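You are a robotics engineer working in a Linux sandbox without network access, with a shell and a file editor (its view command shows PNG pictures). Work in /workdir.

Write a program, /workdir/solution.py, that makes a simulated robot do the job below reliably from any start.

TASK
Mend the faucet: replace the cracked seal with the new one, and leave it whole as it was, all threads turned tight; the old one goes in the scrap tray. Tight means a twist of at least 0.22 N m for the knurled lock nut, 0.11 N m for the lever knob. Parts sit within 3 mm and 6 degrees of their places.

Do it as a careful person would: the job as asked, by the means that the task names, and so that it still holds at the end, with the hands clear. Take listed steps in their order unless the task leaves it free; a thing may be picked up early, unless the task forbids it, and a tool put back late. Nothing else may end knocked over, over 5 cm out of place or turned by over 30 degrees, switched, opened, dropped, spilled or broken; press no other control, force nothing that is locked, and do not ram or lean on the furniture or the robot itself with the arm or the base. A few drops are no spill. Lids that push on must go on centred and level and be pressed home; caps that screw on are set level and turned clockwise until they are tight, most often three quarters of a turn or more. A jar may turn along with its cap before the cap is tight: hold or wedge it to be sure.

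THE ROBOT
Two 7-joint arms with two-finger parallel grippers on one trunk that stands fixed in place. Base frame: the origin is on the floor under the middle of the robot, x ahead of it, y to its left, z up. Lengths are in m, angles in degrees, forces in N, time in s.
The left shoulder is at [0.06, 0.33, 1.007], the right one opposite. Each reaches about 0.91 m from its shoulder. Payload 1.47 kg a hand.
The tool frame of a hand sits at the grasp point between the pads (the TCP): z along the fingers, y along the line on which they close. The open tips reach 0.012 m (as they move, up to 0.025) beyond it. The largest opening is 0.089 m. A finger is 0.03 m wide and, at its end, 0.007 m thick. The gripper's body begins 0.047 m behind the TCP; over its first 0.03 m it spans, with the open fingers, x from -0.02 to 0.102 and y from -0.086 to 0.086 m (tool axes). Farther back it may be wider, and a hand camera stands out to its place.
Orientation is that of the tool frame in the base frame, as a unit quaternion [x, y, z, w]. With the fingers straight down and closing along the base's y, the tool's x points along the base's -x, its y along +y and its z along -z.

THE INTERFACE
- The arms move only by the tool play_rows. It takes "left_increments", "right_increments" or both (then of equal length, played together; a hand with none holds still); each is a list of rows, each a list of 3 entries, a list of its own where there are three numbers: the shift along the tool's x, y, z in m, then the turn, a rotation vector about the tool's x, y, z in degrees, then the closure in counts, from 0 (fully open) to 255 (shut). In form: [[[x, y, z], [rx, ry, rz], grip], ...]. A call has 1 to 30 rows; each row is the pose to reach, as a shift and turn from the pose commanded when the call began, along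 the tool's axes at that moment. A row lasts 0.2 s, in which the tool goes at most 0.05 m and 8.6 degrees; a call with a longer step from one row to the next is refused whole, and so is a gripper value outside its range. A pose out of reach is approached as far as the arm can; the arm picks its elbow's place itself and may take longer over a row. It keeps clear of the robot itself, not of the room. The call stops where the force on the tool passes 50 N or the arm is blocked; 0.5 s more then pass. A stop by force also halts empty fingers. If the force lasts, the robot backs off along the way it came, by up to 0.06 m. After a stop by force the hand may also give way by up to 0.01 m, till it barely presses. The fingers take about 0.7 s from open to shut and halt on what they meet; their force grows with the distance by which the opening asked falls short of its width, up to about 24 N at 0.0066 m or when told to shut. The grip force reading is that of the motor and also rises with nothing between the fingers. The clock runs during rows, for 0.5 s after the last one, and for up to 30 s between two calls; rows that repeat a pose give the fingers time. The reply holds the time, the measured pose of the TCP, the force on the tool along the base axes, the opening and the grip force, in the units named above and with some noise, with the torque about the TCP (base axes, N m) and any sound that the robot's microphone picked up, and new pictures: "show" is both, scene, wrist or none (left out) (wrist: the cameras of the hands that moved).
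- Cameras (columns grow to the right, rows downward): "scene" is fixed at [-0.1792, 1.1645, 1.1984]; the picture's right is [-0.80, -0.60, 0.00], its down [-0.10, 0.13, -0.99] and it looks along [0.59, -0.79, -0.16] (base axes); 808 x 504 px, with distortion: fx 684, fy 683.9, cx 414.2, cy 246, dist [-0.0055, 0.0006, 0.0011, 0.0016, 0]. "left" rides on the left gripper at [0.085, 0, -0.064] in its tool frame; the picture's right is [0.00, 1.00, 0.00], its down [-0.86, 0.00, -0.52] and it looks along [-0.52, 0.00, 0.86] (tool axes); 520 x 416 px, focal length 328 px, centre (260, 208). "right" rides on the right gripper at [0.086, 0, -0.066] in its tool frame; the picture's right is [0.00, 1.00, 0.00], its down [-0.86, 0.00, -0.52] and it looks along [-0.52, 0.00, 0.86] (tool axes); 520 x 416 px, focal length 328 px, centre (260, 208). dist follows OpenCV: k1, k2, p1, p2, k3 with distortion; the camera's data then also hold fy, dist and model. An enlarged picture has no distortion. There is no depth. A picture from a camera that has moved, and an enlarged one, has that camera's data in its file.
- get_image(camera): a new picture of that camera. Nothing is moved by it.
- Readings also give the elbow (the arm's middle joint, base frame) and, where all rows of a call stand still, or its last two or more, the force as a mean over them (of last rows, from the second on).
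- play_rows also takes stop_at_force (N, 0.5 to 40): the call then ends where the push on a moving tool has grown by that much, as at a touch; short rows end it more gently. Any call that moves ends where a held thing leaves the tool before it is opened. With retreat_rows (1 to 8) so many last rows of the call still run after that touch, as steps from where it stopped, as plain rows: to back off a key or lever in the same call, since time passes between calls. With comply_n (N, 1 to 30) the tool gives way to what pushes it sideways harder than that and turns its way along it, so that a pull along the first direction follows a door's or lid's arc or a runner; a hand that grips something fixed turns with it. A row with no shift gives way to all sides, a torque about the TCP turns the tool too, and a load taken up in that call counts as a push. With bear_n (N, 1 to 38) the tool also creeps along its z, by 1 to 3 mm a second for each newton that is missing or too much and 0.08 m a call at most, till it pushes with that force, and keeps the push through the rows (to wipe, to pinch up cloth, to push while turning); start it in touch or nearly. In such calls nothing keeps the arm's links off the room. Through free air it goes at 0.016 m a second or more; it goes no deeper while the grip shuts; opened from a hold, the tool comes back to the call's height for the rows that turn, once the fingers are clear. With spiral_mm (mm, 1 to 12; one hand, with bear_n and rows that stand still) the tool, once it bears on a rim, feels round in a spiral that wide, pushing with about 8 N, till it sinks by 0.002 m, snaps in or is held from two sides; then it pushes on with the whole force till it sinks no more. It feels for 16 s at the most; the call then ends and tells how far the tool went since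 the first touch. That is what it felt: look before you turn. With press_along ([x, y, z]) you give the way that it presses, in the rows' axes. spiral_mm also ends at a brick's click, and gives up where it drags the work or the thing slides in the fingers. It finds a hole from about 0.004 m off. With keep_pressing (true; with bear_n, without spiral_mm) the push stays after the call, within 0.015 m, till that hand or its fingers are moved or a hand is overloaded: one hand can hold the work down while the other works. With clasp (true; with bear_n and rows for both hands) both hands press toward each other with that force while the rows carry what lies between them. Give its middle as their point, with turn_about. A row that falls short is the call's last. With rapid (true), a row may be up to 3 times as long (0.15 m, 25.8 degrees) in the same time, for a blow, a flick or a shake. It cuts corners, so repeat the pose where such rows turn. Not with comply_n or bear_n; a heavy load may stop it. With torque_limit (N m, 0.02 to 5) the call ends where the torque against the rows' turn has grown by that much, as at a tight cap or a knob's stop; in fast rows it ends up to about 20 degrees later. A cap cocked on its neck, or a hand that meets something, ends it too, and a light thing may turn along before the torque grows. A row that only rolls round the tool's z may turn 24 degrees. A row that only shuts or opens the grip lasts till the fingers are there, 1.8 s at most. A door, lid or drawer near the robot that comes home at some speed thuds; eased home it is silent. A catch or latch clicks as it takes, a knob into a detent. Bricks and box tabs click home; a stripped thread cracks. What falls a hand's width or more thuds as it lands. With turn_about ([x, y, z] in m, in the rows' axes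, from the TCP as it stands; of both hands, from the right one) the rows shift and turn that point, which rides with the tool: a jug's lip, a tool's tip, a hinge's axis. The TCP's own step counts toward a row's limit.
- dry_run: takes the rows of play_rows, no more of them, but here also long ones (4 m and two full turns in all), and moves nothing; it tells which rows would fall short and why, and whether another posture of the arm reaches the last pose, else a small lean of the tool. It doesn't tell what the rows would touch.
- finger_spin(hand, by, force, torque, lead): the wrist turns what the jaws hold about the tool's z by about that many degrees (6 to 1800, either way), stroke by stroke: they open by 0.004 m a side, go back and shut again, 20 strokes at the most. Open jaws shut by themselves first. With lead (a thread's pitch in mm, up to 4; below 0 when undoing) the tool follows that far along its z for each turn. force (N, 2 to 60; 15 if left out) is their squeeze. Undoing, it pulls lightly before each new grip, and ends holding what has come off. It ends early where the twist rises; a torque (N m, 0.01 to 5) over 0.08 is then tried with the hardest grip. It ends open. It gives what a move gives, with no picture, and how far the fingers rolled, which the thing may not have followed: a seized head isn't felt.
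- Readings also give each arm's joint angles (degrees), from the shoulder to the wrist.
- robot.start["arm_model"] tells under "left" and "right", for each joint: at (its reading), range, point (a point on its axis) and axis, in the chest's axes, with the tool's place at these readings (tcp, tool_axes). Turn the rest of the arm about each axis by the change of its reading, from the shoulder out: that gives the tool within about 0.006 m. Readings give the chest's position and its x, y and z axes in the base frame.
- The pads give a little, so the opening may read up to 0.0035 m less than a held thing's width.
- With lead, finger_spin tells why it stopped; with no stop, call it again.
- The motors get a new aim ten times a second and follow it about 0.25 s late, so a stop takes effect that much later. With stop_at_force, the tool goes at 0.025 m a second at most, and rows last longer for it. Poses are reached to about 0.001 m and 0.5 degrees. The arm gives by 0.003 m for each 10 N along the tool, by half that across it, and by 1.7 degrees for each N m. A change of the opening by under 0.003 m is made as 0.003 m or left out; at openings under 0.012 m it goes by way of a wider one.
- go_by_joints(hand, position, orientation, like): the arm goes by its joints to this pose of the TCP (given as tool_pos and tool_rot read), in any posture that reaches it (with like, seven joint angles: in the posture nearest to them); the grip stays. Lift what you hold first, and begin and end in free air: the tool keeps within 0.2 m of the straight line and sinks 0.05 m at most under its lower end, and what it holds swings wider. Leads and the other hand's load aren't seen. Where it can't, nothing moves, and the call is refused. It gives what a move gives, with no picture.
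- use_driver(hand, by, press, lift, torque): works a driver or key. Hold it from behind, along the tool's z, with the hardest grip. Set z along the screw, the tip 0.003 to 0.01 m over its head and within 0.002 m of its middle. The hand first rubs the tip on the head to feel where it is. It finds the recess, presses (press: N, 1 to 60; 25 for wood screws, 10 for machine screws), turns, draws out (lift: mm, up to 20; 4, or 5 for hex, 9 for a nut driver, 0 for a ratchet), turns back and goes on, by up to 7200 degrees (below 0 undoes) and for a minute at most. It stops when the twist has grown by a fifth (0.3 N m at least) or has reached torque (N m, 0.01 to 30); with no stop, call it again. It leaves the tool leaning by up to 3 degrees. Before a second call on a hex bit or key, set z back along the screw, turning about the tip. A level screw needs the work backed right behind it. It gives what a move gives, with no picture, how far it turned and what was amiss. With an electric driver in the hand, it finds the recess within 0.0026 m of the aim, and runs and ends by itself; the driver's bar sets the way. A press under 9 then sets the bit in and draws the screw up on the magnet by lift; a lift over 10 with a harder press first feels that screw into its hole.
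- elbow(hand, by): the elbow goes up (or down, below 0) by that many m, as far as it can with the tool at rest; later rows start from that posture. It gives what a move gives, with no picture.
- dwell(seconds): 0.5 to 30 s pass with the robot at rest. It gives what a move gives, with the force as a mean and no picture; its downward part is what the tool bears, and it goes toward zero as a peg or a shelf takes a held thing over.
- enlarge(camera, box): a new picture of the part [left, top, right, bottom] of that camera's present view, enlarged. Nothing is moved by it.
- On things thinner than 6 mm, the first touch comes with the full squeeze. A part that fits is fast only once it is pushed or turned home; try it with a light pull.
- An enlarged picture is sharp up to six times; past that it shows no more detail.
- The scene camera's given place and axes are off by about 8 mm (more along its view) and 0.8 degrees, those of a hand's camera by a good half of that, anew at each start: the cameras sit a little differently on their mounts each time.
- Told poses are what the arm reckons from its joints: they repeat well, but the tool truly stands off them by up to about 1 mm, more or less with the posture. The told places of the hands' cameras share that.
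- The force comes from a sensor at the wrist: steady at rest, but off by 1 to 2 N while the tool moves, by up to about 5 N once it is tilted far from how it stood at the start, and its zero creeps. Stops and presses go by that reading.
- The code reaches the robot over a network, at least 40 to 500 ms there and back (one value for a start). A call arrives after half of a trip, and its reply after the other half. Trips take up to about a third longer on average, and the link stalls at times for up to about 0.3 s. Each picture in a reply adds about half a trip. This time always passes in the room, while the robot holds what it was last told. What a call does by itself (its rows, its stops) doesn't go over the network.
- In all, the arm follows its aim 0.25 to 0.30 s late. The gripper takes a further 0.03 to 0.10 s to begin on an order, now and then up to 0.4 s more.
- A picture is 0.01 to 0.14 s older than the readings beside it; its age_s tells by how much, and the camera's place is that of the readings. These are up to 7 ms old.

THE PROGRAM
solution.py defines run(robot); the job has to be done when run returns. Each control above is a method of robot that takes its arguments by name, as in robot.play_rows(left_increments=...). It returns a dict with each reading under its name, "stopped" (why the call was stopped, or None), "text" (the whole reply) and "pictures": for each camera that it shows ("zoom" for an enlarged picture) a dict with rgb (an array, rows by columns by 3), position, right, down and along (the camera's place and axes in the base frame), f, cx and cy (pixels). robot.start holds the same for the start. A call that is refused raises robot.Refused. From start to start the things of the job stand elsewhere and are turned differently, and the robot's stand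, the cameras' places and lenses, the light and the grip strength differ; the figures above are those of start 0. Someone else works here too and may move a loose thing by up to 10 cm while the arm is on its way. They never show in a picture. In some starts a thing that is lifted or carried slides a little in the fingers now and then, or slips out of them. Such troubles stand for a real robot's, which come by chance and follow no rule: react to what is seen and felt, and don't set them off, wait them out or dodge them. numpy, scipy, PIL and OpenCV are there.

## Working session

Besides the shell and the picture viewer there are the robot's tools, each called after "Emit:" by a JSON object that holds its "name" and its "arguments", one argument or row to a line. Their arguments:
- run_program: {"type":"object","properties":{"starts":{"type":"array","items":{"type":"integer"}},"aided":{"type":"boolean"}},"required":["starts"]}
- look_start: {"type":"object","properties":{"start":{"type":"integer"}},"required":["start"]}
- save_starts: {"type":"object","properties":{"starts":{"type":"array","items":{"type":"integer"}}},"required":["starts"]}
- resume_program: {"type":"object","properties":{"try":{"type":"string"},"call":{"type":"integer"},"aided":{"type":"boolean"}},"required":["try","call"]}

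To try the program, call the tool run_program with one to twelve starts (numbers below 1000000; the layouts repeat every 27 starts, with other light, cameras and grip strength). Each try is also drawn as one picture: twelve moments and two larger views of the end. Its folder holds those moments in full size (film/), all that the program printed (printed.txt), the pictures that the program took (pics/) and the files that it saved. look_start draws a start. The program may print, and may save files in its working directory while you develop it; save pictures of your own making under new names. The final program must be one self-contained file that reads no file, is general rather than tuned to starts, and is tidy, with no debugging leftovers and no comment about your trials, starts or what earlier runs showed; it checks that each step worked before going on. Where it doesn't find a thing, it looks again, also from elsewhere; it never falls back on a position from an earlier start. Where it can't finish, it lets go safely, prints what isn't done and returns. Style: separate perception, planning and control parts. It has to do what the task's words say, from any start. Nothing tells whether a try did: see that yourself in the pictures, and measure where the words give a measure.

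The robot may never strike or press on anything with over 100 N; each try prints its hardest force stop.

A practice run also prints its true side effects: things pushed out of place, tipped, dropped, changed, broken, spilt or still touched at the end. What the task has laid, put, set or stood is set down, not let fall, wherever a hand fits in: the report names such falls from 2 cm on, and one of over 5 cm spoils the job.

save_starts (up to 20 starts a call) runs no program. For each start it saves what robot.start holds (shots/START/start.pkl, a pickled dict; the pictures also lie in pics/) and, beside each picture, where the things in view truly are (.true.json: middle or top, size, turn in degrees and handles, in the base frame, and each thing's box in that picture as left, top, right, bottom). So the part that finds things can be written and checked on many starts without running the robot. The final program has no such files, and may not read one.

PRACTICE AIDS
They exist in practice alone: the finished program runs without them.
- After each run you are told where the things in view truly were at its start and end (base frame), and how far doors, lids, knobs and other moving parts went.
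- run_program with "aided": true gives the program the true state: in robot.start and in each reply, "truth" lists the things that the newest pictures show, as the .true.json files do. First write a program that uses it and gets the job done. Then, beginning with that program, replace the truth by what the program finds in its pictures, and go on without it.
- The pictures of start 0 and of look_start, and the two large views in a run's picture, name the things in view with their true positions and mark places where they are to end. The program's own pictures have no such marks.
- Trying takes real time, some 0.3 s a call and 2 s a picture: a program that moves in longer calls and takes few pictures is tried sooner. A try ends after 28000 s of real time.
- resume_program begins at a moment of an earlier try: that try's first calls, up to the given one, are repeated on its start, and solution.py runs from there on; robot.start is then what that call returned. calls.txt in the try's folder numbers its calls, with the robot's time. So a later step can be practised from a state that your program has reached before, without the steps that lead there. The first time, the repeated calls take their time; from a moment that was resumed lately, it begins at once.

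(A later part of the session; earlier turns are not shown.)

```bash
cd /workdir/dev; cat src/f_job.py | sed -n 1,520p
```

```text
# =============================================================================
# Skills: surveying the bench, and handling the things on it
# =============================================================================

LEAST_SQUEEZE = 0.6  # jaws that rest with less hold nothing


def need(value, complaint):
    if value is None:
        raise Failure(complaint)
    return value


def room_for(part):
    """The radius of what an enlarged picture has to show around a lying part."""
    return 0.075 if part.handle else 0.05


class Survey:
    """Finds the faucet, calibrates the working hand's camera on it, and maps the bench."""

    def __init__(self, robot):
        self.robot = robot
        self.arms = [Arm(robot, side) for side in ("left", "right")]

    def slab(self):
        """Where the speckled slab is, from where it shows in several pictures."""
        sightings, first = [], [arm.pose for arm in self.arms]
        views = [arm.camera.view(self.robot.start["pictures"][arm.side], arm.width) for arm in self.arms]
        for shift in ((0.06, 0.1, 0), (0.1, -0.1, 0), (0.12, 0, -0.06), None):
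            sightings += [(view.pose.origin, view.ray(pixel)) for view in views
                          if (pixel := slab_pixel(view)) is not None]
            for i, one in enumerate(sightings):
                for other in sightings[:i]:
                    point, miss = meeting_point(*np.array([one, other]).transpose(1, 0, 2))
                    if one[1] @ other[1] < 0.985 and miss < 0.02 and 0.2 < (point - one[0]) @ one[1] < 1.2:
                        return point
            if shift is not None:
                for arm, pose in zip(self.arms, first):
                    arm.slide_to(pose.origin + shift)
                views = [arm.look() for arm in self.arms]
        raise Failure("the faucet is not to be seen")

    def run(self):
        slab = self.slab()
        arm, idle = sorted(self.arms, key=lambda one: span(one.chain.shoulder, slab))
        side = np.sign(idle.chain.shoulder[1])
        idle.swing_to(tool_pose(idle.chain.shoulder + [0.36, 0.25 * side, 0.12], 35 * side))
        outward = arm.chain.outward(slab)
        arm.swing_to(arm.camera.tool_for(slab, 0.45, outward, 31))
        overview = arm.look()
        slab = overview.on_level(need(slab_pixel(overview), "the faucet's slab is not to be seen from above"), slab[2])
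        dot = self.calibrate(arm, slab + UP * (DOT_LEVEL - SLAB_TOP), outward)
        foot = dot - UP * DOT_LEVEL
        return arm, self.map(arm, Bench(foot, TableMap(foot)), outward)

    def calibrate(self, arm, dot, outward):
        """Looks at the knob's red dot from all sides and touches it. Returns where it is."""
        sightings = []
        for aside, tilt in (((0, 0.08, 0), 31), ((-0.02, -0.08, 0), 22), ((-0.06, 0, 0), 40), ((0.02, 0, 0), 31)):
            if len(sightings) < 2:
                arm.move(arm.camera.tool_for(dot + turn("z", outward) @ aside, 0.25, outward, tilt))
                view = arm.look_at(dot, 0.06)
                if (pixel := sight_dot(view, dot, 0.05)) is not None:
                    sightings.append((view, pixel))
        if len(sightings) < 2:
            raise Failure("the knob's red dot is not to be seen")
        dot, miss = meeting_point(np.array([view.pose.origin for view, _ in sightings]),
                                  np.array([view.ray(pixel) for view, pixel in sightings]))
        if miss > 0.004:
            raise Failure("the views of the knob do not agree")
        for angle, height in ((-130, 0.04), (-45, 0.015), (45, 0.04), (130, 0.015), (90, 0.04), (0, 0.02), (-90, 0.04)):
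            if len(sightings) < 6:
                arm.move(tool_pose(dot + UP * max(height, 0.04), outward + angle))
                arm.move(tool_pose(dot + UP * height, outward + angle))
                view = arm.look_at(dot, 0.025)
                if (pixel := sight_dot(view, dot, 0.018)) is not None:
                    sightings.append((view, pixel))
                arm.rise_to(dot[2] + 0.04)
        if len(sightings) < 5:
            raise Failure("the knob's red dot is not to be seen from near")
        dot, _ = calibrate(arm.camera, sightings, dot)
        arm.move(tool_pose(dot + UP * 0.04, outward))
        arm.jaws(0)
        if not arm.feel_along(-UP * 0.028, 2, 0.001):
            raise Failure("the knob is not felt where it is seen")
        top = arm.pose.origin[2] - tip_reach(0)
        arm.rise_to(top + 0.042)
        arm.jaws(FULL_OPENING)
        dot, misfit = calibrate(arm.camera, sightings, dot, top + 0.0003)
        if misfit > 2:
            raise Failure("the hand's camera cannot be calibrated")
        return dot

    def map(self, arm, bench, outward):
        foot = bench.foot
        arm.move(arm.camera.tool_for(foot, 0.46, outward, 31))
        view = arm.look()
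        view.wood = arm.camera.wood = table_tint(view, foot)
        faucet = fit_yaw(view, FAUCET, Pose(foot), 180)
        spout = fit_yaw(view, TUBE, bench.on_post(SPOUT.seat), 180)
        lever = fit_yaw(view, HANDLE, bench.on_post(LEVER.seat, faucet.pose.yaw), 8)
        trace('yaws', faucet.pose.yaw, faucet.score, spout.pose.yaw, spout.score, lever.pose.yaw, lever.score, view.wood)
        if min(faucet.score, spout.score, lever.score) < 0.15:
            raise Failure("it cannot be made out how the faucet is turned")
        bench.yaw, bench.spout_yaw, bench.lever_yaw = faucet.pose.yaw, spout.pose.yaw, lever.pose.yaw
        bench.peg = faucet.pose.to_world(PEG_FROM_FAUCET)
        bench.places = {part: bench.seat(part) for part in (KNOB, LEVER, DOME, NUT, GLIDE, SPOUT)}
        planner, views = Planner(arm.chain, arm.camera, bench), [view]
        for angle in (-110, 120):
            pose = planner.viewpoint(foot + 0.15 * heading(outward + angle), 0.46)
            if pose is not None:
                arm.move(pose)
                views.append(arm.look())
        for view in views:
            bench.table.add(view)
            bench.tray = bench.tray or find_tray(view, foot[2])
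        seal = best_of(fit_lying(view, NEW_SEAL, Pose(view.on_level(view.centre, foot[2])), 0.24, bench.table.surrounds)
                       for view in views)
        trace('new seal', seal.pose, seal.score)
        if seal.score > 0.25:
            bench.places[NEW_SEAL] = seal.pose
        return bench


class Hand:
    """Finds, takes, carries and sets down things on the bench with one arm."""

    def __init__(self, arm, bench):
        self.arm, self.bench = arm, bench
        self.planner = Planner(arm.chain, arm.camera, bench)
        self.hold = None
        self.left_at = Pose(bench.foot)  # where the last part has left the jaws
        self.blocked = []  # the grasps that have failed since the last good one

    def go(self, goal):
        """Goes to the goal over the things on the bench."""
        opening = self.hold.width if self.hold else max(self.arm.width, 0.03)
        route = self.planner.route(self.arm.aim, goal, opening, self.hold)
        for pose in need(route, "there is no free way for the hand"):
            self.arm.lift_elbow()
            self.arm.move(pose, step=0.03 if self.hold else 0.045)
        trace('at', self.arm.pose.origin, tool_angles(self.arm.pose.axes).round(1), self.arm.joints)

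    # ---- searching

    def _sweep(self, near, distance):
        """Points of the table with pictures of them: first where a thing was, then all around the faucet."""
        foot = self.bench.foot
        ring = [foot + 0.2 * heading(self.arm.chain.outward(foot) + angle) for angle in (-110, 180, 110, -55, 55, 0)]
        for point in [at_height(near, foot[2]), *sorted(ring, key=lambda spot: span(spot, near))]:
            if pose := self.planner.viewpoint(point, distance):
                self.go(pose)
                yield point, self.arm.look()

    def _pick_out(self, part, view, point):
        """Looks for the part in the picture, upright or fallen. Notes its place and returns it as it lies, or None."""
        bench = self.bench
        taken = [pose.origin for pose in bench.places.values()] + [bench.foot]

        def possible(spot):
            on_slab = np.all(np.abs(upright(bench.foot, bench.yaw).to_local(spot)[:2]) < (0.075, 0.055))
            return on_slab == (spot[2] > bench.foot[2] + SLAB_TOP / 2) and span(spot, bench.foot) < 0.38 \
                and all(span(spot, other) > 0.025 for other in taken)

        def candidates():
            for guess, reach in [(Pose(point), 0.16)] * 2 + [(bench.on_post(SLAB_TOP), 0.07)]:
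                if rough := find_lying(view, part, guess, reach, possible, least=0.18):
                    yield rough
            yield from map(Pose, bench.table.changes(view, lambda points: bench.covers(points, view.pose.origin)))

        arm, far, room = self.arm, self.arm.aim, room_for(part) + 0.01
        for rough in candidates():
            form, fit = recognise(arm.look_at(rough.origin, room), part, rough, 0.018, possible)
            if fit.score > 0.24 and (near := self.planner.viewpoint(fit.pose.origin, 0.19, slanted=True)):
                self.go(near)
                form, fit = recognise(arm.look_at(fit.pose.origin, room), part, fit.pose, 0.008, possible)
                if fit.score > 0.3:
                    bench.places[form] = fit.pose
                    return form
                self.go(far)
            taken.append(rough.origin)
        return None

    def find(self, part, near):
        """Searches the bench for a part, and rights it if it has fallen over. Notes and returns its place, or None."""
        places = self.bench.places
        for _ in range(8):
            for form in (part, *FALLEN.get(part, ())):
                places.pop(form, None)
            self.arm.jaws(FULL_OPENING)
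            sightings = (self._pick_out(part, view, point) for point, view in self._sweep(near, 0.33))
            form = next(filter(None, sightings), None)
            if form in (part, None):
                return places.get(part)
            near = places[form].origin
            if self.take(form):
                if self.is_plain():
                    self.tip_over()
                self.set_down()
                near = self.left_at.origin
                places.pop(form, None)
        raise Failure(f"the {part.name} cannot be set upright")

    def find_tray(self):
        bench = self.bench
        for _, view in self._sweep(bench.tray.origin if bench.tray else bench.foot, 0.36):
            if tray := find_tray(view, bench.foot[2]):
                bench.tray = tray
                return tray
        raise Failure("the scrap tray is not to be found")

    # ---- holding

    def measure(self, reach=0.004, swing=5, shape=None, cost=0.04):
        """How the held part sits in the jaws now."""
        part, pose = self.hold.part, self.hold.pose
        middle = (self.arm.pose * pose).to_world([0, 0, part.shape.height * 0.6])
        view = self.arm.look_at(middle, max(part.shape.radius, 0.02) + reach + 0.006)
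        shape = shape or (seal_shape(self.arm.width) if part.rubber else part.shape)
        pivot = np.zeros(3) if part is SPOUT else None
        fit = fit_held(view, shape, pose, reach, swing, cost, pivot, [(POST, Pose(self.bench.foot))])
        trace('held', part.name, fit.pose.origin, 'change', (pose.inverse() * fit.pose).origin * 1000, Rotation.from_matrix((pose.inverse() * fit.pose).axes).as_rotvec(degrees=True).round(1), fit.score, 'world', self.arm.pose * fit.pose)
        return fit

    def close_on(self, part, pose):
        """Shuts the jaws on the part at that pose. Returns whether they hold it."""
        arm = self.arm
        soft = part.rubber and not self.bench.is_at_post(pose.origin)
        arm.jaws(SOFT_GRIP if soft else 0)
        trace('grip', part.name, arm.width, arm.squeeze, arm.force)
        if not (arm.squeeze > LEAST_SQUEEZE if soft else -0.004 < arm.width - part.width < 0.0035):
            return False
        if not part.sides:
            pose = upright(pose.origin, tool_angles(arm.pose.axes)[0])
        self.hold, arm.lost_at = Hold(part, arm.pose.inverse() * pose, arm.width), None
        self.bench.places.pop(part, None)
        return True

    def release(self, opening=None):
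        """Opens the jaws, and notes where the part has left them."""
        self.left_at = ((self.has_dropped() and self.arm.lost_at) or self.arm.pose) * self.hold.pose
        self.arm.jaws(opening or self.hold.part.width + 0.012)
        self.hold = None

    def has_dropped(self):
        return self.arm.width < self.hold.width - 0.008 or self.arm.squeeze < LEAST_SQUEEZE

    def is_plain(self):
        """Whether the part is held from straight above, and from its plain side."""
        return np.abs(tool_angles(self.hold.pose.axes.T)).max() < 4

    def is_steady(self):
        """Whether the held part still sits as it did when it was taken."""
        if self.has_dropped():
            return False
        before, now = self.hold.seen, self.measure()
        change = before.pose.inverse() * now.pose
        loose = 3 if self.hold.part.rubber else 1
        return now.score > max(0.15, 0.5 * before.score) and np.linalg.norm(change.origin) < 0.0016 * loose \
            and change.lean < 3.5 * loose

    # ---- taking and setting down

    def _hover(self, part, opening):
        """Goes over the lying part, following it if it has been moved. Returns the tool pose in which to grip it."""
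        arm, places = self.arm, self.bench.places
        near = self.left_at.origin
        for _ in range(6):
            pose = places.get(part) or need(self.find(part, near), f"the {part.name} is not to be found")
            grasp = need(self.planner.grasp(part, pose, opening, self.blocked), f"the {part.name} cannot be got at")
            arm.jaws(opening + 0.01)
            self.go(grasp.shifted(UP * 0.06))
            seen = find_lying(arm.look_at(pose.origin + UP * 0.005, room_for(part)), part, pose, 0.018)
            if seen is None:
                near = places.pop(part).origin
                continue
            places[part], turned = seen, wrap(seen.yaw - pose.yaw) * bool(part.sides)
            if span(seen.origin, pose.origin) < 0.006 and abs(turned) < 6:
                yaw, tilt, _ = tool_angles(grasp.axes)
                return grip_pose(part, seen.origin, yaw + turned, tilt)
        raise Failure(f"the {part.name} does not stay where it is seen")

    def take(self, part):
        """Takes a lying part and lifts it a little. Returns whether the jaws have got it."""
        arm, opening = self.arm, part.width + 0.013
        grasp = self._hover(part, opening)
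        arm.jaws(opening)
        arm.move(grasp.shifted(UP * (part.shape.height + 0.003)))
        open_tips, down = tip_reach(opening), -grasp.axes[2, 2]
        touching = grasp.origin[2] - part.grab - (tip_reach(part.width) - open_tips) * down
        touched = arm.feel(Pose(at_height(grasp.origin, touching - 0.004), grasp.axes), 2.5)
        error = arm.pose.origin[2] - touching if touched else 0.0
        trace('table touch', error * 1000, touched)
        if error < 0.003:
            growth = (tip_reach(SOFT_GRIP if part.rubber else part.width) - open_tips) * down
            arm.move(Pose(at_height(grasp.origin, touching + error + growth + part.grab), grasp.axes))
            if self.close_on(part, self.bench.places[part].shifted(UP * error)):
                self.hold.pose.origin[1] = 0.0
                self.hold.seen, self.blocked = self.measure(), []
                arm.rise_to(arm.aim.origin[2] + 0.05)
                return True
        self.blocked.append(grasp)
        arm.jaws(opening)
        arm.rise_to(grasp.origin[2] + 0.06)
        return False

    def _over_free_place(self):
        """Carries the held part over a bare place of the table. Returns the tool pose that sets it there."""
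        bench, hold, tried = self.bench, self.hold, []
        while len(tried) < 6 and (place := self.planner.parking(hold, tried)):
            tried.append(place.origin)
            self.go(hold.tool_at(place).shifted(UP * 0.075))
            view = self.arm.look()
            bench.table.revise(view, place.origin, 0.045, [(LOAD, (view.tool * hold.pose).shifted(-UP * 0.006))])
            trace('park', hold.part.name, place, bench.table.room_at(place.origin))
            free = bench.table.room_at(place.origin) > hold.part.shape.radius + 0.006
            if free or hold.part.handle or self.has_dropped():
                return hold.tool_at(place)
        raise Failure(f"there is no free place for the {hold.part.name}")

    def set_down(self):
        """Sets the held part on a bare place of the table. Returns whether it is then seen there."""
        arm, bench, part = self.arm, self.bench, self.hold.part
        goal = None if self.has_dropped() else self._over_free_place()
        if not self.has_dropped():
            arm.move(goal.shifted(UP * 0.032))
        if self.has_dropped():
            self.release()
            trace('dropped', part.name, self.left_at)
            return False
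        arm.feel(goal.shifted(-UP * 0.03), 2.5, 0.003)
        trace('down', (arm.pose.origin - goal.origin) * 1000)
        self.release(part.width + 0.016)
        arm.rise_to(bench.foot[2] + 0.085)
        guess = upright(at_height(self.left_at.origin, bench.foot[2]), self.left_at.yaw)
        if pose := find_lying(arm.look_at(guess.origin, room_for(part) + 0.01), part, guess, 0.028):
            bench.places[part] = pose
        return pose is not None

    def tip_over(self):
        """Turns the held, fallen part toward upright, so that it settles on its next face when it is set down."""
        arm, hold, part = self.arm, self.hold, self.hold.part
        if part.hook:
            begin, end = need(self.planner.peg_sweep(hold), f"there is no room to turn the {part.name} over")
            self.go(begin.shifted(UP * 0.06))
            arm.feel(begin, 5, 0.004)
            arm.feel(end, 30, 0.003)
            trace('swept', (arm.pose.origin - end.origin) * 1000, arm.width, arm.stop_reason[:30], arm.joints)
            arm.rise_to(arm.aim.origin[2] + 0.06)
        axes, middle = tool_axes(0, TIPPING_TILT), hold.pose.to_world([0, 0, part.shape.height / 2])
        hold.pose = Pose(middle - axes[2] * (part.shape.radius + 0.004), axes.T @ turn("z", 180 * (part.handle < 0)))

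    def fetch(self, part, over_post):
        """Brings a lying part, held upright and steady, to the pose `over_post`. False: it has fallen at the post."""
        for _ in range(8):
            if not self.take(part):
                continue
            if self.is_plain() and self.is_steady():
                self.go(self.hold.tool_at(over_post))
                if self.is_steady():
                    return True
            if not self.set_down() and self.bench.is_at_post(self.left_at.origin):
                return False
        raise Failure(f"the {part.name} cannot be brought to the faucet")

    def let_go(self):
        """Lowers what the jaws hold until something bears it, opens them and goes up."""
        arm = self.arm
        if self.hold and not self.has_dropped():
            arm.feel(Pose(at_height(arm.aim.origin, self.bench.foot[2]), arm.aim.axes), 3, 0.005)
        arm.jaws(min(arm.width + 0.016, FULL_OPENING))
        arm.feel_along(UP * max(0.02, self.bench.foot[2] + 0.3 - arm.aim.origin[2]), 10, 0.005)


# =============================================================================
# The job
# =============================================================================

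TURNS = 6  # of both threads
DRAG = 1.1  # how far the lock nut takes the spout along as it gets tight


def search_pattern(step, rings=2):
    """Level offsets: none, then rings of growing size."""
    return [np.zeros(3)] + [ring * step * heading(angle) for ring in range(1, rings + 1)
                            for angle in (0, 180, 90, 270, 45, 225, 135, 315)[:4 * ring]]


class Repair:
    """The steps of the repair."""

    def __init__(self, arm, bench):
        self.arm, self.bench = arm, bench
        self.hand = Hand(arm, bench)
        self.planner = self.hand.planner
        self.outward = arm.chain.outward(bench.foot)
        self.clear = bench.foot[2] + POST_TOP + 0.012

    def steps(self):
        """The name, the method and the arguments of each step."""
        steps = [(f"take off the {part.name}", self.lay_aside, part, self.bench.foot)
                 for part in (KNOB, LEVER, DOME, NUT, GLIDE)]
        steps += [("set the spout and its top seal on the peg", self.park_spout),
                  ("put the cracked seal in the scrap tray", self.scrap_old_seal),
                  ("fit the new seal", self.fit_new_seal),
                  ("put back the spout and its top seal", self.return_spout),
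                  ("put back the glide ring", self.put_back, GLIDE),
                  ("put back the knurled lock nut", self.lock_spout)]
        steps += [(f"put back the {part.name}", self.put_back, part) for part in (DOME, LEVER, KNOB)]
        return steps + [("take the hand clear", self.stand_back)]

    # ---- looking at the faucet

    def sight_post(self):
        """Where the bare post stands for the hand in its present posture."""
        foot = self.bench.foot
        fit = fit_shape(self.arm.look_at(foot + UP * 0.17, 0.035), POST, Pose(foot), level_slides(0.003))
        trace('post', (fit.pose.origin - foot) * 1000, fit.score)
        return fit.pose.origin if fit.score > 0.15 else foot

    def over_post(self, yaw=None):
        """Takes the empty hand up over the post."""
        self.arm.rise_to(self.clear + 0.035)
        self.hand.go(tool_pose(at_height(self.bench.foot, self.clear + 0.04), self.outward if yaw is None else yaw))

    def height_on_post(self, part, yaw):
        """How far over its seat the part is seen from over the post, or None."""
        self.over_post(yaw)
        seat = self.bench.seat(part)
        view = self.arm.look_at(seat.origin + UP * (part.shape.height + 0.006), 0.04)
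        bodies = [(POST, Pose(self.bench.foot))] * (part is not KNOB)
        fit = fit_shape(view, part.shape, seat.shifted(UP * 0.009), [slide(UP * 0.012), *level_slides(0.001)], bodies,
                        costs=[0, 0.03, 0.03], accept=lambda pose: has_colour(view, part, pose, bodies))
        trace('on post', part.name, (fit.pose.origin - seat.origin) * 1000, fit.score, getattr(view, 'colour', None))
        return fit.pose.origin[2] - seat.origin[2] if fit.score > 0.25 else None

    def stands_proud(self, part, yaw):
        """Whether the part is seen to sit too high on the post, from this side or else from another."""
        for side in (yaw, self.outward + 50, self.outward - 50):
            if (height := self.height_on_post(part, side)) is not None:
                return height > 0.003
        return False

    def stand_back(self):
        self.hand.go(self.arm.camera.tool_for(self.bench.foot, 0.42, self.outward, 31))

    # ---- taking apart

    def lever_side(self):
        """The hand's yaw for the lever: along its handle, whichever way the wrist does better."""
        yaw = self.bench.lever_yaw
        return yaw if abs(wrap(yaw - self.outward)) < 135 else yaw + 180

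    def comes_free(self):
        """Whether a light pull lifts the held part."""
        before = self.arm.pose.origin[2]
        stopped = self.arm.feel_along(UP * 0.005, 6, 0.001)
        trace('pull', stopped, (self.arm.pose.origin[2] - before) * 1000, self.arm.force)
        return self.hand.has_dropped() or (not stopped and self.arm.pose.origin[2] > before + 0.002)

    def unscrew(self, part):
        """Undoes the part stroke by stroke until a light pull lifts it. Returns whether the jaws got hold of it."""
        arm, seat = self.arm, self.bench.seat(part)
        for stroke in range(26):
            pose = seat.shifted(UP * min(stroke, 14) * part.pitch / 2)
            if stroke:
                arm.roll(180, step=20, free=True)
                arm.move(grip_pose(part, pose.origin, self.outward - 90))
            if not self.hand.close_on(part, pose):
                return False
            arm.roll(-180, part.pitch / 2)
            if self.comes_free():
                trace('free after', stroke + 1)
                return True
            self.hand.release(part.width + 0.013)
        raise Failure(f"the {part.name} does not come off its thread")

    def lift_off(self, part):
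        """Lifts the part off the post, if it is there. Returns whether the jaws got hold of it."""
        arm, hand, seat = self.arm, self.hand, self.bench.seat(part)
        yaw = self.lever_side() if part is LEVER else self.outward - 90 * bool(part.pitch)
        arm.jaws(part.width + 0.024)
        self.over_post(yaw)
        arm.feel(grip_pose(part, seat.origin, yaw), 8, 0.005)
        for _ in range(3):
            if not (self.unscrew(part) if part.pitch else hand.close_on(part, seat)):
                arm.jaws(part.width + 0.024)
                self.over_post(yaw)
                return False
            rise = self.clear - (arm.aim * hand.hold.pose).origin[2]
            if not arm.feel_along(UP * rise, 10, 0.005) or hand.has_dropped():
                return True
            hand.release()
            arm.feel(grip_pose(part, seat.origin, yaw), 8, 0.005)
        raise Failure(f"the {part.name} does not come off")

    def lay_aside(self, part, near):
        """Brings the part to a bare place of the table: from the post, or from where it has fallen near that point."""
        hand, bench = self.hand, self.bench
        for _ in range(6):
            held = bench.is_at_post(near) and self.lift_off(part)
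            if not held and (pose := hand.find(part, near)):
                if pose.origin[2] < bench.foot[2] + 0.01 and not bench.is_in_tray(pose.origin):
                    return
                held = hand.take(part)
            if held and hand.set_down():
                return
            if not held and part not in bench.places and bench.is_at_post(near):
                break
            near = hand.left_at.origin if held else bench.foot
        raise Failure(f"the {part.name} has been lost")

    # ---- the spout

    def grip_spout(self, guess):
        """Takes the spout by its tube where it stands on the post or the peg."""
        arm, hand = self.arm, self.hand
        bodies = [(POST, Pose(self.bench.foot))]
        for _ in range(3):
```

```bash
cd /workdir/dev; cat src/e_control.py; cat off.py; cat summ.sh; cat t_smoke.py
```

```text
# =============================================================================
# Control
# =============================================================================

class Arm:
    """One arm. It keeps track of the commanded pose, so that goals can be given in the base frame."""

    MAX_ROWS = 30

    def __init__(self, robot, side):
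        self.robot, self.side = robot, side
        start = robot.start
        chest = Pose(start["chest position"], np.array(start["chest axes"]).T)
        self.chain = Chain(start["arm_model"][side], chest)
        self.grip, self.lost_at = 0, None
        self._read(start)
        self._resync()
        self.camera = HandCamera(start["pictures"][side], self.pose)

    def _read(self, reply):
        def get(name):
            return reply[f"{self.side}_{name}"]
        self.pose = Pose(get("tool_pos"), Rotation.from_quat(get("tool_rot")).as_matrix())
        self.force, self.torque = np.array(get("force")), np.array(get("torque"))
        self.width, self.squeeze = get("gripper_width"), get("finger_force")
        self.joints = np.array(get("joint angles"))
        self.stop_reason = reply["stopped"] or ""
        if "left the tool" in self.stop_reason:
            self.lost_at = self.pose
        return reply

    def _resync(self):
        self.aim, self.doubt = self.pose, 1.0

    def _blend(self, distance):
        """Corrects the tracked command by the reading; `doubt` is its variance in units of the reading's."""
        self.doubt += 0.02 + (distance / 0.1) ** 2
        gain = self.doubt / (self.doubt + 1)
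        miss = np.r_[self.pose.origin - self.aim.origin,
                     Rotation.from_matrix(self.pose.axes @ self.aim.axes.T).as_rotvec(degrees=True)]
        if np.linalg.norm(miss[:3]) > 0.002 or np.linalg.norm(miss[3:]) > 1.5:
            self._resync()
        else:
            self.aim, self.doubt = self.aim.nudged(gain * miss), gain

    def play(self, path, free=False, **options):
        """Plays poses as rows. Returns whether the move was stopped. `free`: the hand touches nothing."""
        for first in range(0, len(path), self.MAX_ROWS):
            chunk, home = path[first:first + self.MAX_ROWS], self.aim.inverse()
            rows = [[step.origin.tolist(), Rotation.from_matrix(step.axes).as_rotvec(degrees=True).tolist(), self.grip]
                    for step in (home * pose for pose in chunk)]
            self._read(self.robot.play_rows(**{f"{self.side}_increments": rows}, **options))
            if self.stop_reason:
                self._resync()
                return True
            distance, self.aim = np.linalg.norm(rows[-1][0]), chunk[-1]
            if free:
                self._blend(distance)
        return False

    def _rows_needed(self, goal, step, turn_step):
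        angles = np.abs(self.chain.unwound(goal) - self.chain.unwound(self.aim))
        return max(np.linalg.norm(goal.origin - self.aim.origin) / step, np.linalg.norm(angles) / turn_step, 1)

    def move(self, goal, step=0.04):
        """Goes to the goal through free air, starting and ending gently."""
        for _ in range(8):
            if self._rows_needed(goal, 3e-4, 0.25) <= 1:
                return
            count = int(np.ceil(1.5 * self._rows_needed(goal, step, 8))) + 1
            part = min(1.0, 0.97 * self.MAX_ROWS / count) if count > self.MAX_ROWS else 1.0
            count = min(count, self.MAX_ROWS)
            ramp = np.arange(1, count + 1) / count
            stopped = self.play(self.chain.line(self.aim, goal, part * ramp ** 2 * (3 - 2 * ramp)), free=True)
            if stopped and "left the tool" not in self.stop_reason:
                raise Failure(f"the arm was stopped on its way ({self.stop_reason})")
        if self._rows_needed(goal, 0.003, 2) > 1:
            raise Failure("the arm does not reach its goal")

    def feel(self, goal, force, step=0.002):
        """Goes slowly toward the goal until the push grows by `force`. Returns whether it was stopped."""
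        count = int(np.ceil(self._rows_needed(goal, step, 3)))
        return self.play(self.chain.line(self.aim, goal, np.arange(1, count + 1) / count), stop_at_force=force)

    def feel_along(self, shift, force, step=0.002):
        return self.feel(self.aim.shifted(np.array(shift, float)), force, step)

    def slide_to(self, origin):
        """Goes straight to the place without turning."""
        count = int(span(origin, self.aim.origin) / 0.03) + 3
        self.play([self.aim.shifted((origin - self.aim.origin) * i / count) for i in range(1, count + 1)], free=True)

    def rise_to(self, z):
        if self.aim.origin[2] < z - 0.002:
            self.move(Pose(at_height(self.aim.origin, z), self.aim.axes))

    def roll(self, angle, rise=0.0, step=15, **options):
        """Rolls about the tool's z (clockwise from above when it points down) while it rises."""
        count = int(np.ceil(abs(angle) / step))
        return self.play([Pose(self.aim.origin + UP * rise * i / count, self.aim.axes @ turn("z", angle * i / count))
                          for i in range(1, count + 1)], **options)

    def jaws(self, opening):
        self.grip = int(np.clip(round(255 * (1 - opening / FULL_OPENING)), 0, 255))
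        self.play([self.aim] * 2)

    def rest(self, seconds=0.5):
        self._read(self.robot.dwell(seconds=seconds))

    def swing_to(self, goal):
        """Goes to the goal by its joints, ending in the elbow-up posture."""
        joints, _ = self.chain.solve([goal])
        self._read(self.robot.go_by_joints(hand=self.side, position=goal.origin.tolist(), like=joints[0].tolist(),
                                           orientation=Rotation.from_matrix(goal.axes).as_quat().tolist()))
        self._resync()

    def lift_elbow(self):
        """Brings back the elbow-up posture where the arm has drifted from it."""
        if abs(self.joints[2]) > 40:
            trace('elbow', self.joints)
            self._read(self.robot.elbow(hand=self.side, by=0.3))
            self._blend(0.05)

    def spin(self, angle, lead, torque):
        """Screws on what the jaws hold. Returns how far the fingers rolled."""
        reply = self._read(self.robot.finger_spin(hand=self.side, by=angle, lead=lead * 1000, torque=torque))
        self._resync()
        return abs(reply["fingers rolled"])

    def look(self):
        return self.camera.view(self.robot.get_image(camera=self.side)["pictures"][self.side], self.width)

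    def look_at(self, point, radius):
        """An enlarged picture of what lies within `radius` of the point."""
        box = self.camera.box_around(self.pose, point, radius)
        if box is None:
            return self.look()
        return self.camera.view(self.robot.enlarge(camera=self.side, box=box)["pictures"]["zoom"], self.width)


"""offline helpers"""
import main,pickle,glob,json,re
from main import *
from mont import mont
np.set_printoptions(precision=4,suppress=True,linewidth=200,legacy='1.25')
def verbose(on=True): main.trace=(lambda *a: print('   ',*[f'{x:.4g}' if isinstance(x,float) else f'<{x.origin.round(4)} yaw {x.yaw:.1f} lean {x.lean:.1f}>' if isinstance(x,Pose) else x for x in a])) if on else (lambda *a:None)
def pic(path):
    d=json.load(open(path.replace('.png','.json'))); d['rgb']=cv2.imread(path)[:,:,::-1].copy(); return d
def camera_of(start):
    d=pickle.load(open(f'/workdir/shots/{start}/start.pkl','rb'))
    return HandCamera(d['pictures']['left'],Pose(d['left_tool_pos'],Rotation.from_quat(d['left_tool_rot']).as_matrix()))
def draw(view,items,bodies=(),zoom=1):
    im=np.ascontiguousarray(cv2.resize(view.rgb[:,:,::-1].astype(np.uint8),None,fx=zoom,fy=zoom,interpolation=cv2.INTER_CUBIC))
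    for shape,pose,*col in items:
        P,D=shape.edges(pose.to_local(view.pose.origin)); W=pose.to_world(P); ok=~hidden(view,W,[(shape,pose),*bodies])
        for u in (view.project(W[ok])+.5)*zoom-.5: cv2.circle(im,(int(u[0]*16),int(u[1]*16)),16,col[0] if col else (0,255,0),-1,cv2.LINE_AA,4)
    return im
def rim_map(items,rs,zs,arc=None):
    """items: (view,pose); mean edge support of circles (r,z) in mm"""
    M=np.zeros((len(zs),len(rs))); a=np.linspace(0,360,120,endpoint=False)
    for v,pose in items:
        aa=a if arc is None else azimuth(pose.to_local(v.pose.origin))+np.linspace(*arc,60)
        for i,r in enumerate(rs):
            M[:,i]+=edge_support(v,r/1000*heading(aa),heading(aa+90),pose,np.array([slide(pose.axes[:,2]*z/1000) for z in zs]),1,.12)
    return M/len(items)
def rim_peaks(M,rs,zs,n=10):
    pk=np.argwhere(ndimage.maximum_filter(M,7)==M); pk=sorted(pk,key=lambda p:-M[tuple(p)])[:n]
    return [(round(float(rs[j]),1),round(float(zs[i]),1),round(float(M[i,j]),2)) for i,j in pk]
PARTS={p.name:p for p in (KNOB,LEVER,DOME,NUT,GLIDE,TOP_SEAL,OLD_SEAL,NEW_SEAL,SPOUT)}
class Run:
    """a run's log: R.view(call) gives the calibrated View of that call's picture"""
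    def __init__(s,name):
        s.dir=(glob.glob(f'/workdir/runs/{name}')+glob.glob(f'/workdir/runs/{name}*'))[0]; s.S=pickle.load(open(s.dir+'/log.pkl','rb')); s.log=s.S['log']
        st=s.log[0][2]; s.state=pickle.loads(s.S['extra'][min(s.S['extra'])]) if s.S['extra'] else None
        s.side=s.state['side'] if s.state else 'left'
        s.cam=HandCamera(pic(s.dir+f'/pics/000_{s.side}.png'),Pose(st[s.side+'_tool_pos'],Rotation.from_quat(st[s.side+'_tool_rot']).as_matrix()))
        if s.state: s.cam.mount=Pose(*s.state['mount']); s.cam.wood=s.state['wood']; s.foot=s.state['foot']
        files=sorted(f for f in glob.glob(s.dir+'/pics/*.png') if not f.split('/')[-1].startswith('000')); files.sort(key=lambda f:int(f.split('/')[-1].split('_')[0]))
        calls=[i for i,l in enumerate(s.log) if i and l[2].get('pictures')]
        s.files=dict(zip(calls,files[-len(calls):]))
    def view(s,n):
        w=[l[2][s.side+'_gripper_width'] for l in s.log[:n+1] if s.side+'_gripper_width' in l[2]][-1]
        return s.cam.view(pic(s.files[n]),w)
    def truth(s,n): return {t['name']:t for t in s.log[n][2].get('truth') or []}
    def bench(s,n):
        d=pickle.loads(s.S['extra'][max(k for k in s.S['extra'] if k<=n)]); b=Bench(d['foot'],TableMap(d['foot']),*d['yaws'],d['peg'],d['tray'] and Pose(*d['tray']),{PARTS[k]:Pose(*v) for k,v in d['places'].items()})
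        b.table.bare=d['bare']; b.table._update(); return b
def known_views(runs,part):
    """(kind,view,pose) with the part at a known height"""
    out=[]
    for R in runs:
        txt=open(R.dir+'/trace.txt').read().split('\n'); last=None
        for i,l in enumerate(txt):
            m=re.match(rf'\[(\d+) \d+s\] lying {part.name} <\[(.*?)\] yaw (\S+) .*> (\S+) True',l)
            if m and int(m[1])>45: last=upright(np.array(m[2].split(),float),float(m[3])); out.append(('far',R.view(int(m[1])),last))
            m=re.match(rf'\[(\d+) \d+s\] grip {part.name}',l)
            if m:
                n=int(m[1])+1
                if any(x.startswith(f'[{n} ') and 'held' in x for x in txt[i:i+9]):
                    v=R.view(n)
                    if v.tool.origin[2]<.8: out.append(('near',v,last))
    return out
cd /workdir/runs
for d in $1_*; do echo "== $d $(wc -l < $d/calls.txt) $(grep -E '\] yaws' $d/trace.txt | cut -d' ' -f6) $(head -1 $d/printed.txt | cut -c1-90)"; grep -E "^.{0,14}(dropped|swept|spout yaw|enter spout|forms)|SOUND" $d/trace.txt | sed 's/  */ /g' | awk '/spout yaw/{printf "yaw %s; ", $5; next} /enter spout/{printf "e%.0f ", $5*1000; next} /forms/{printf "f:%s ", $5; next} /SOUND/{printf "THUD "; next} {printf "\n  %s\n", substr($0,1,90)}' ; echo; done
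from off import *
R=Run('049_start63'); st=R.log[0][2]
chest=Pose(st['chest position'],np.array(st['chest axes']).T); ch=Chain(st['arm_model']['left'],chest)
b=R.bench(320); P=Planner(ch,R.cam,b)
print(P.peg_pose().yaw,P.steep_yaw())
h=Hold(OLD_SEAL, Pose([0.003, 0, 0.016], tool_axes(0, 25).T),.02); g=P.over_tray(h); print(g.origin,tool_angles(g.axes),(g*h.pose).origin,b.tray.origin)
print([p.origin for p in P.route(tool_pose(b.foot+UP*.25,0,30),g.shifted(UP*.1),.05)])
h=Hold(NUT,grip_pose(NUT,np.zeros(3),0).inverse(),.05); print(P.parking(h).origin)
print(P.grasp(NUT,b.places[NUT],.06).origin,P.viewpoint(b.foot,.33).origin)
v=R.view(339); print(fit_held(v,SPOUT.shape,SPOUT_HELD,.006,6,.06,np.zeros(3)).score)
print(find_tray(R.view(29),b.foot[2]).origin)
```

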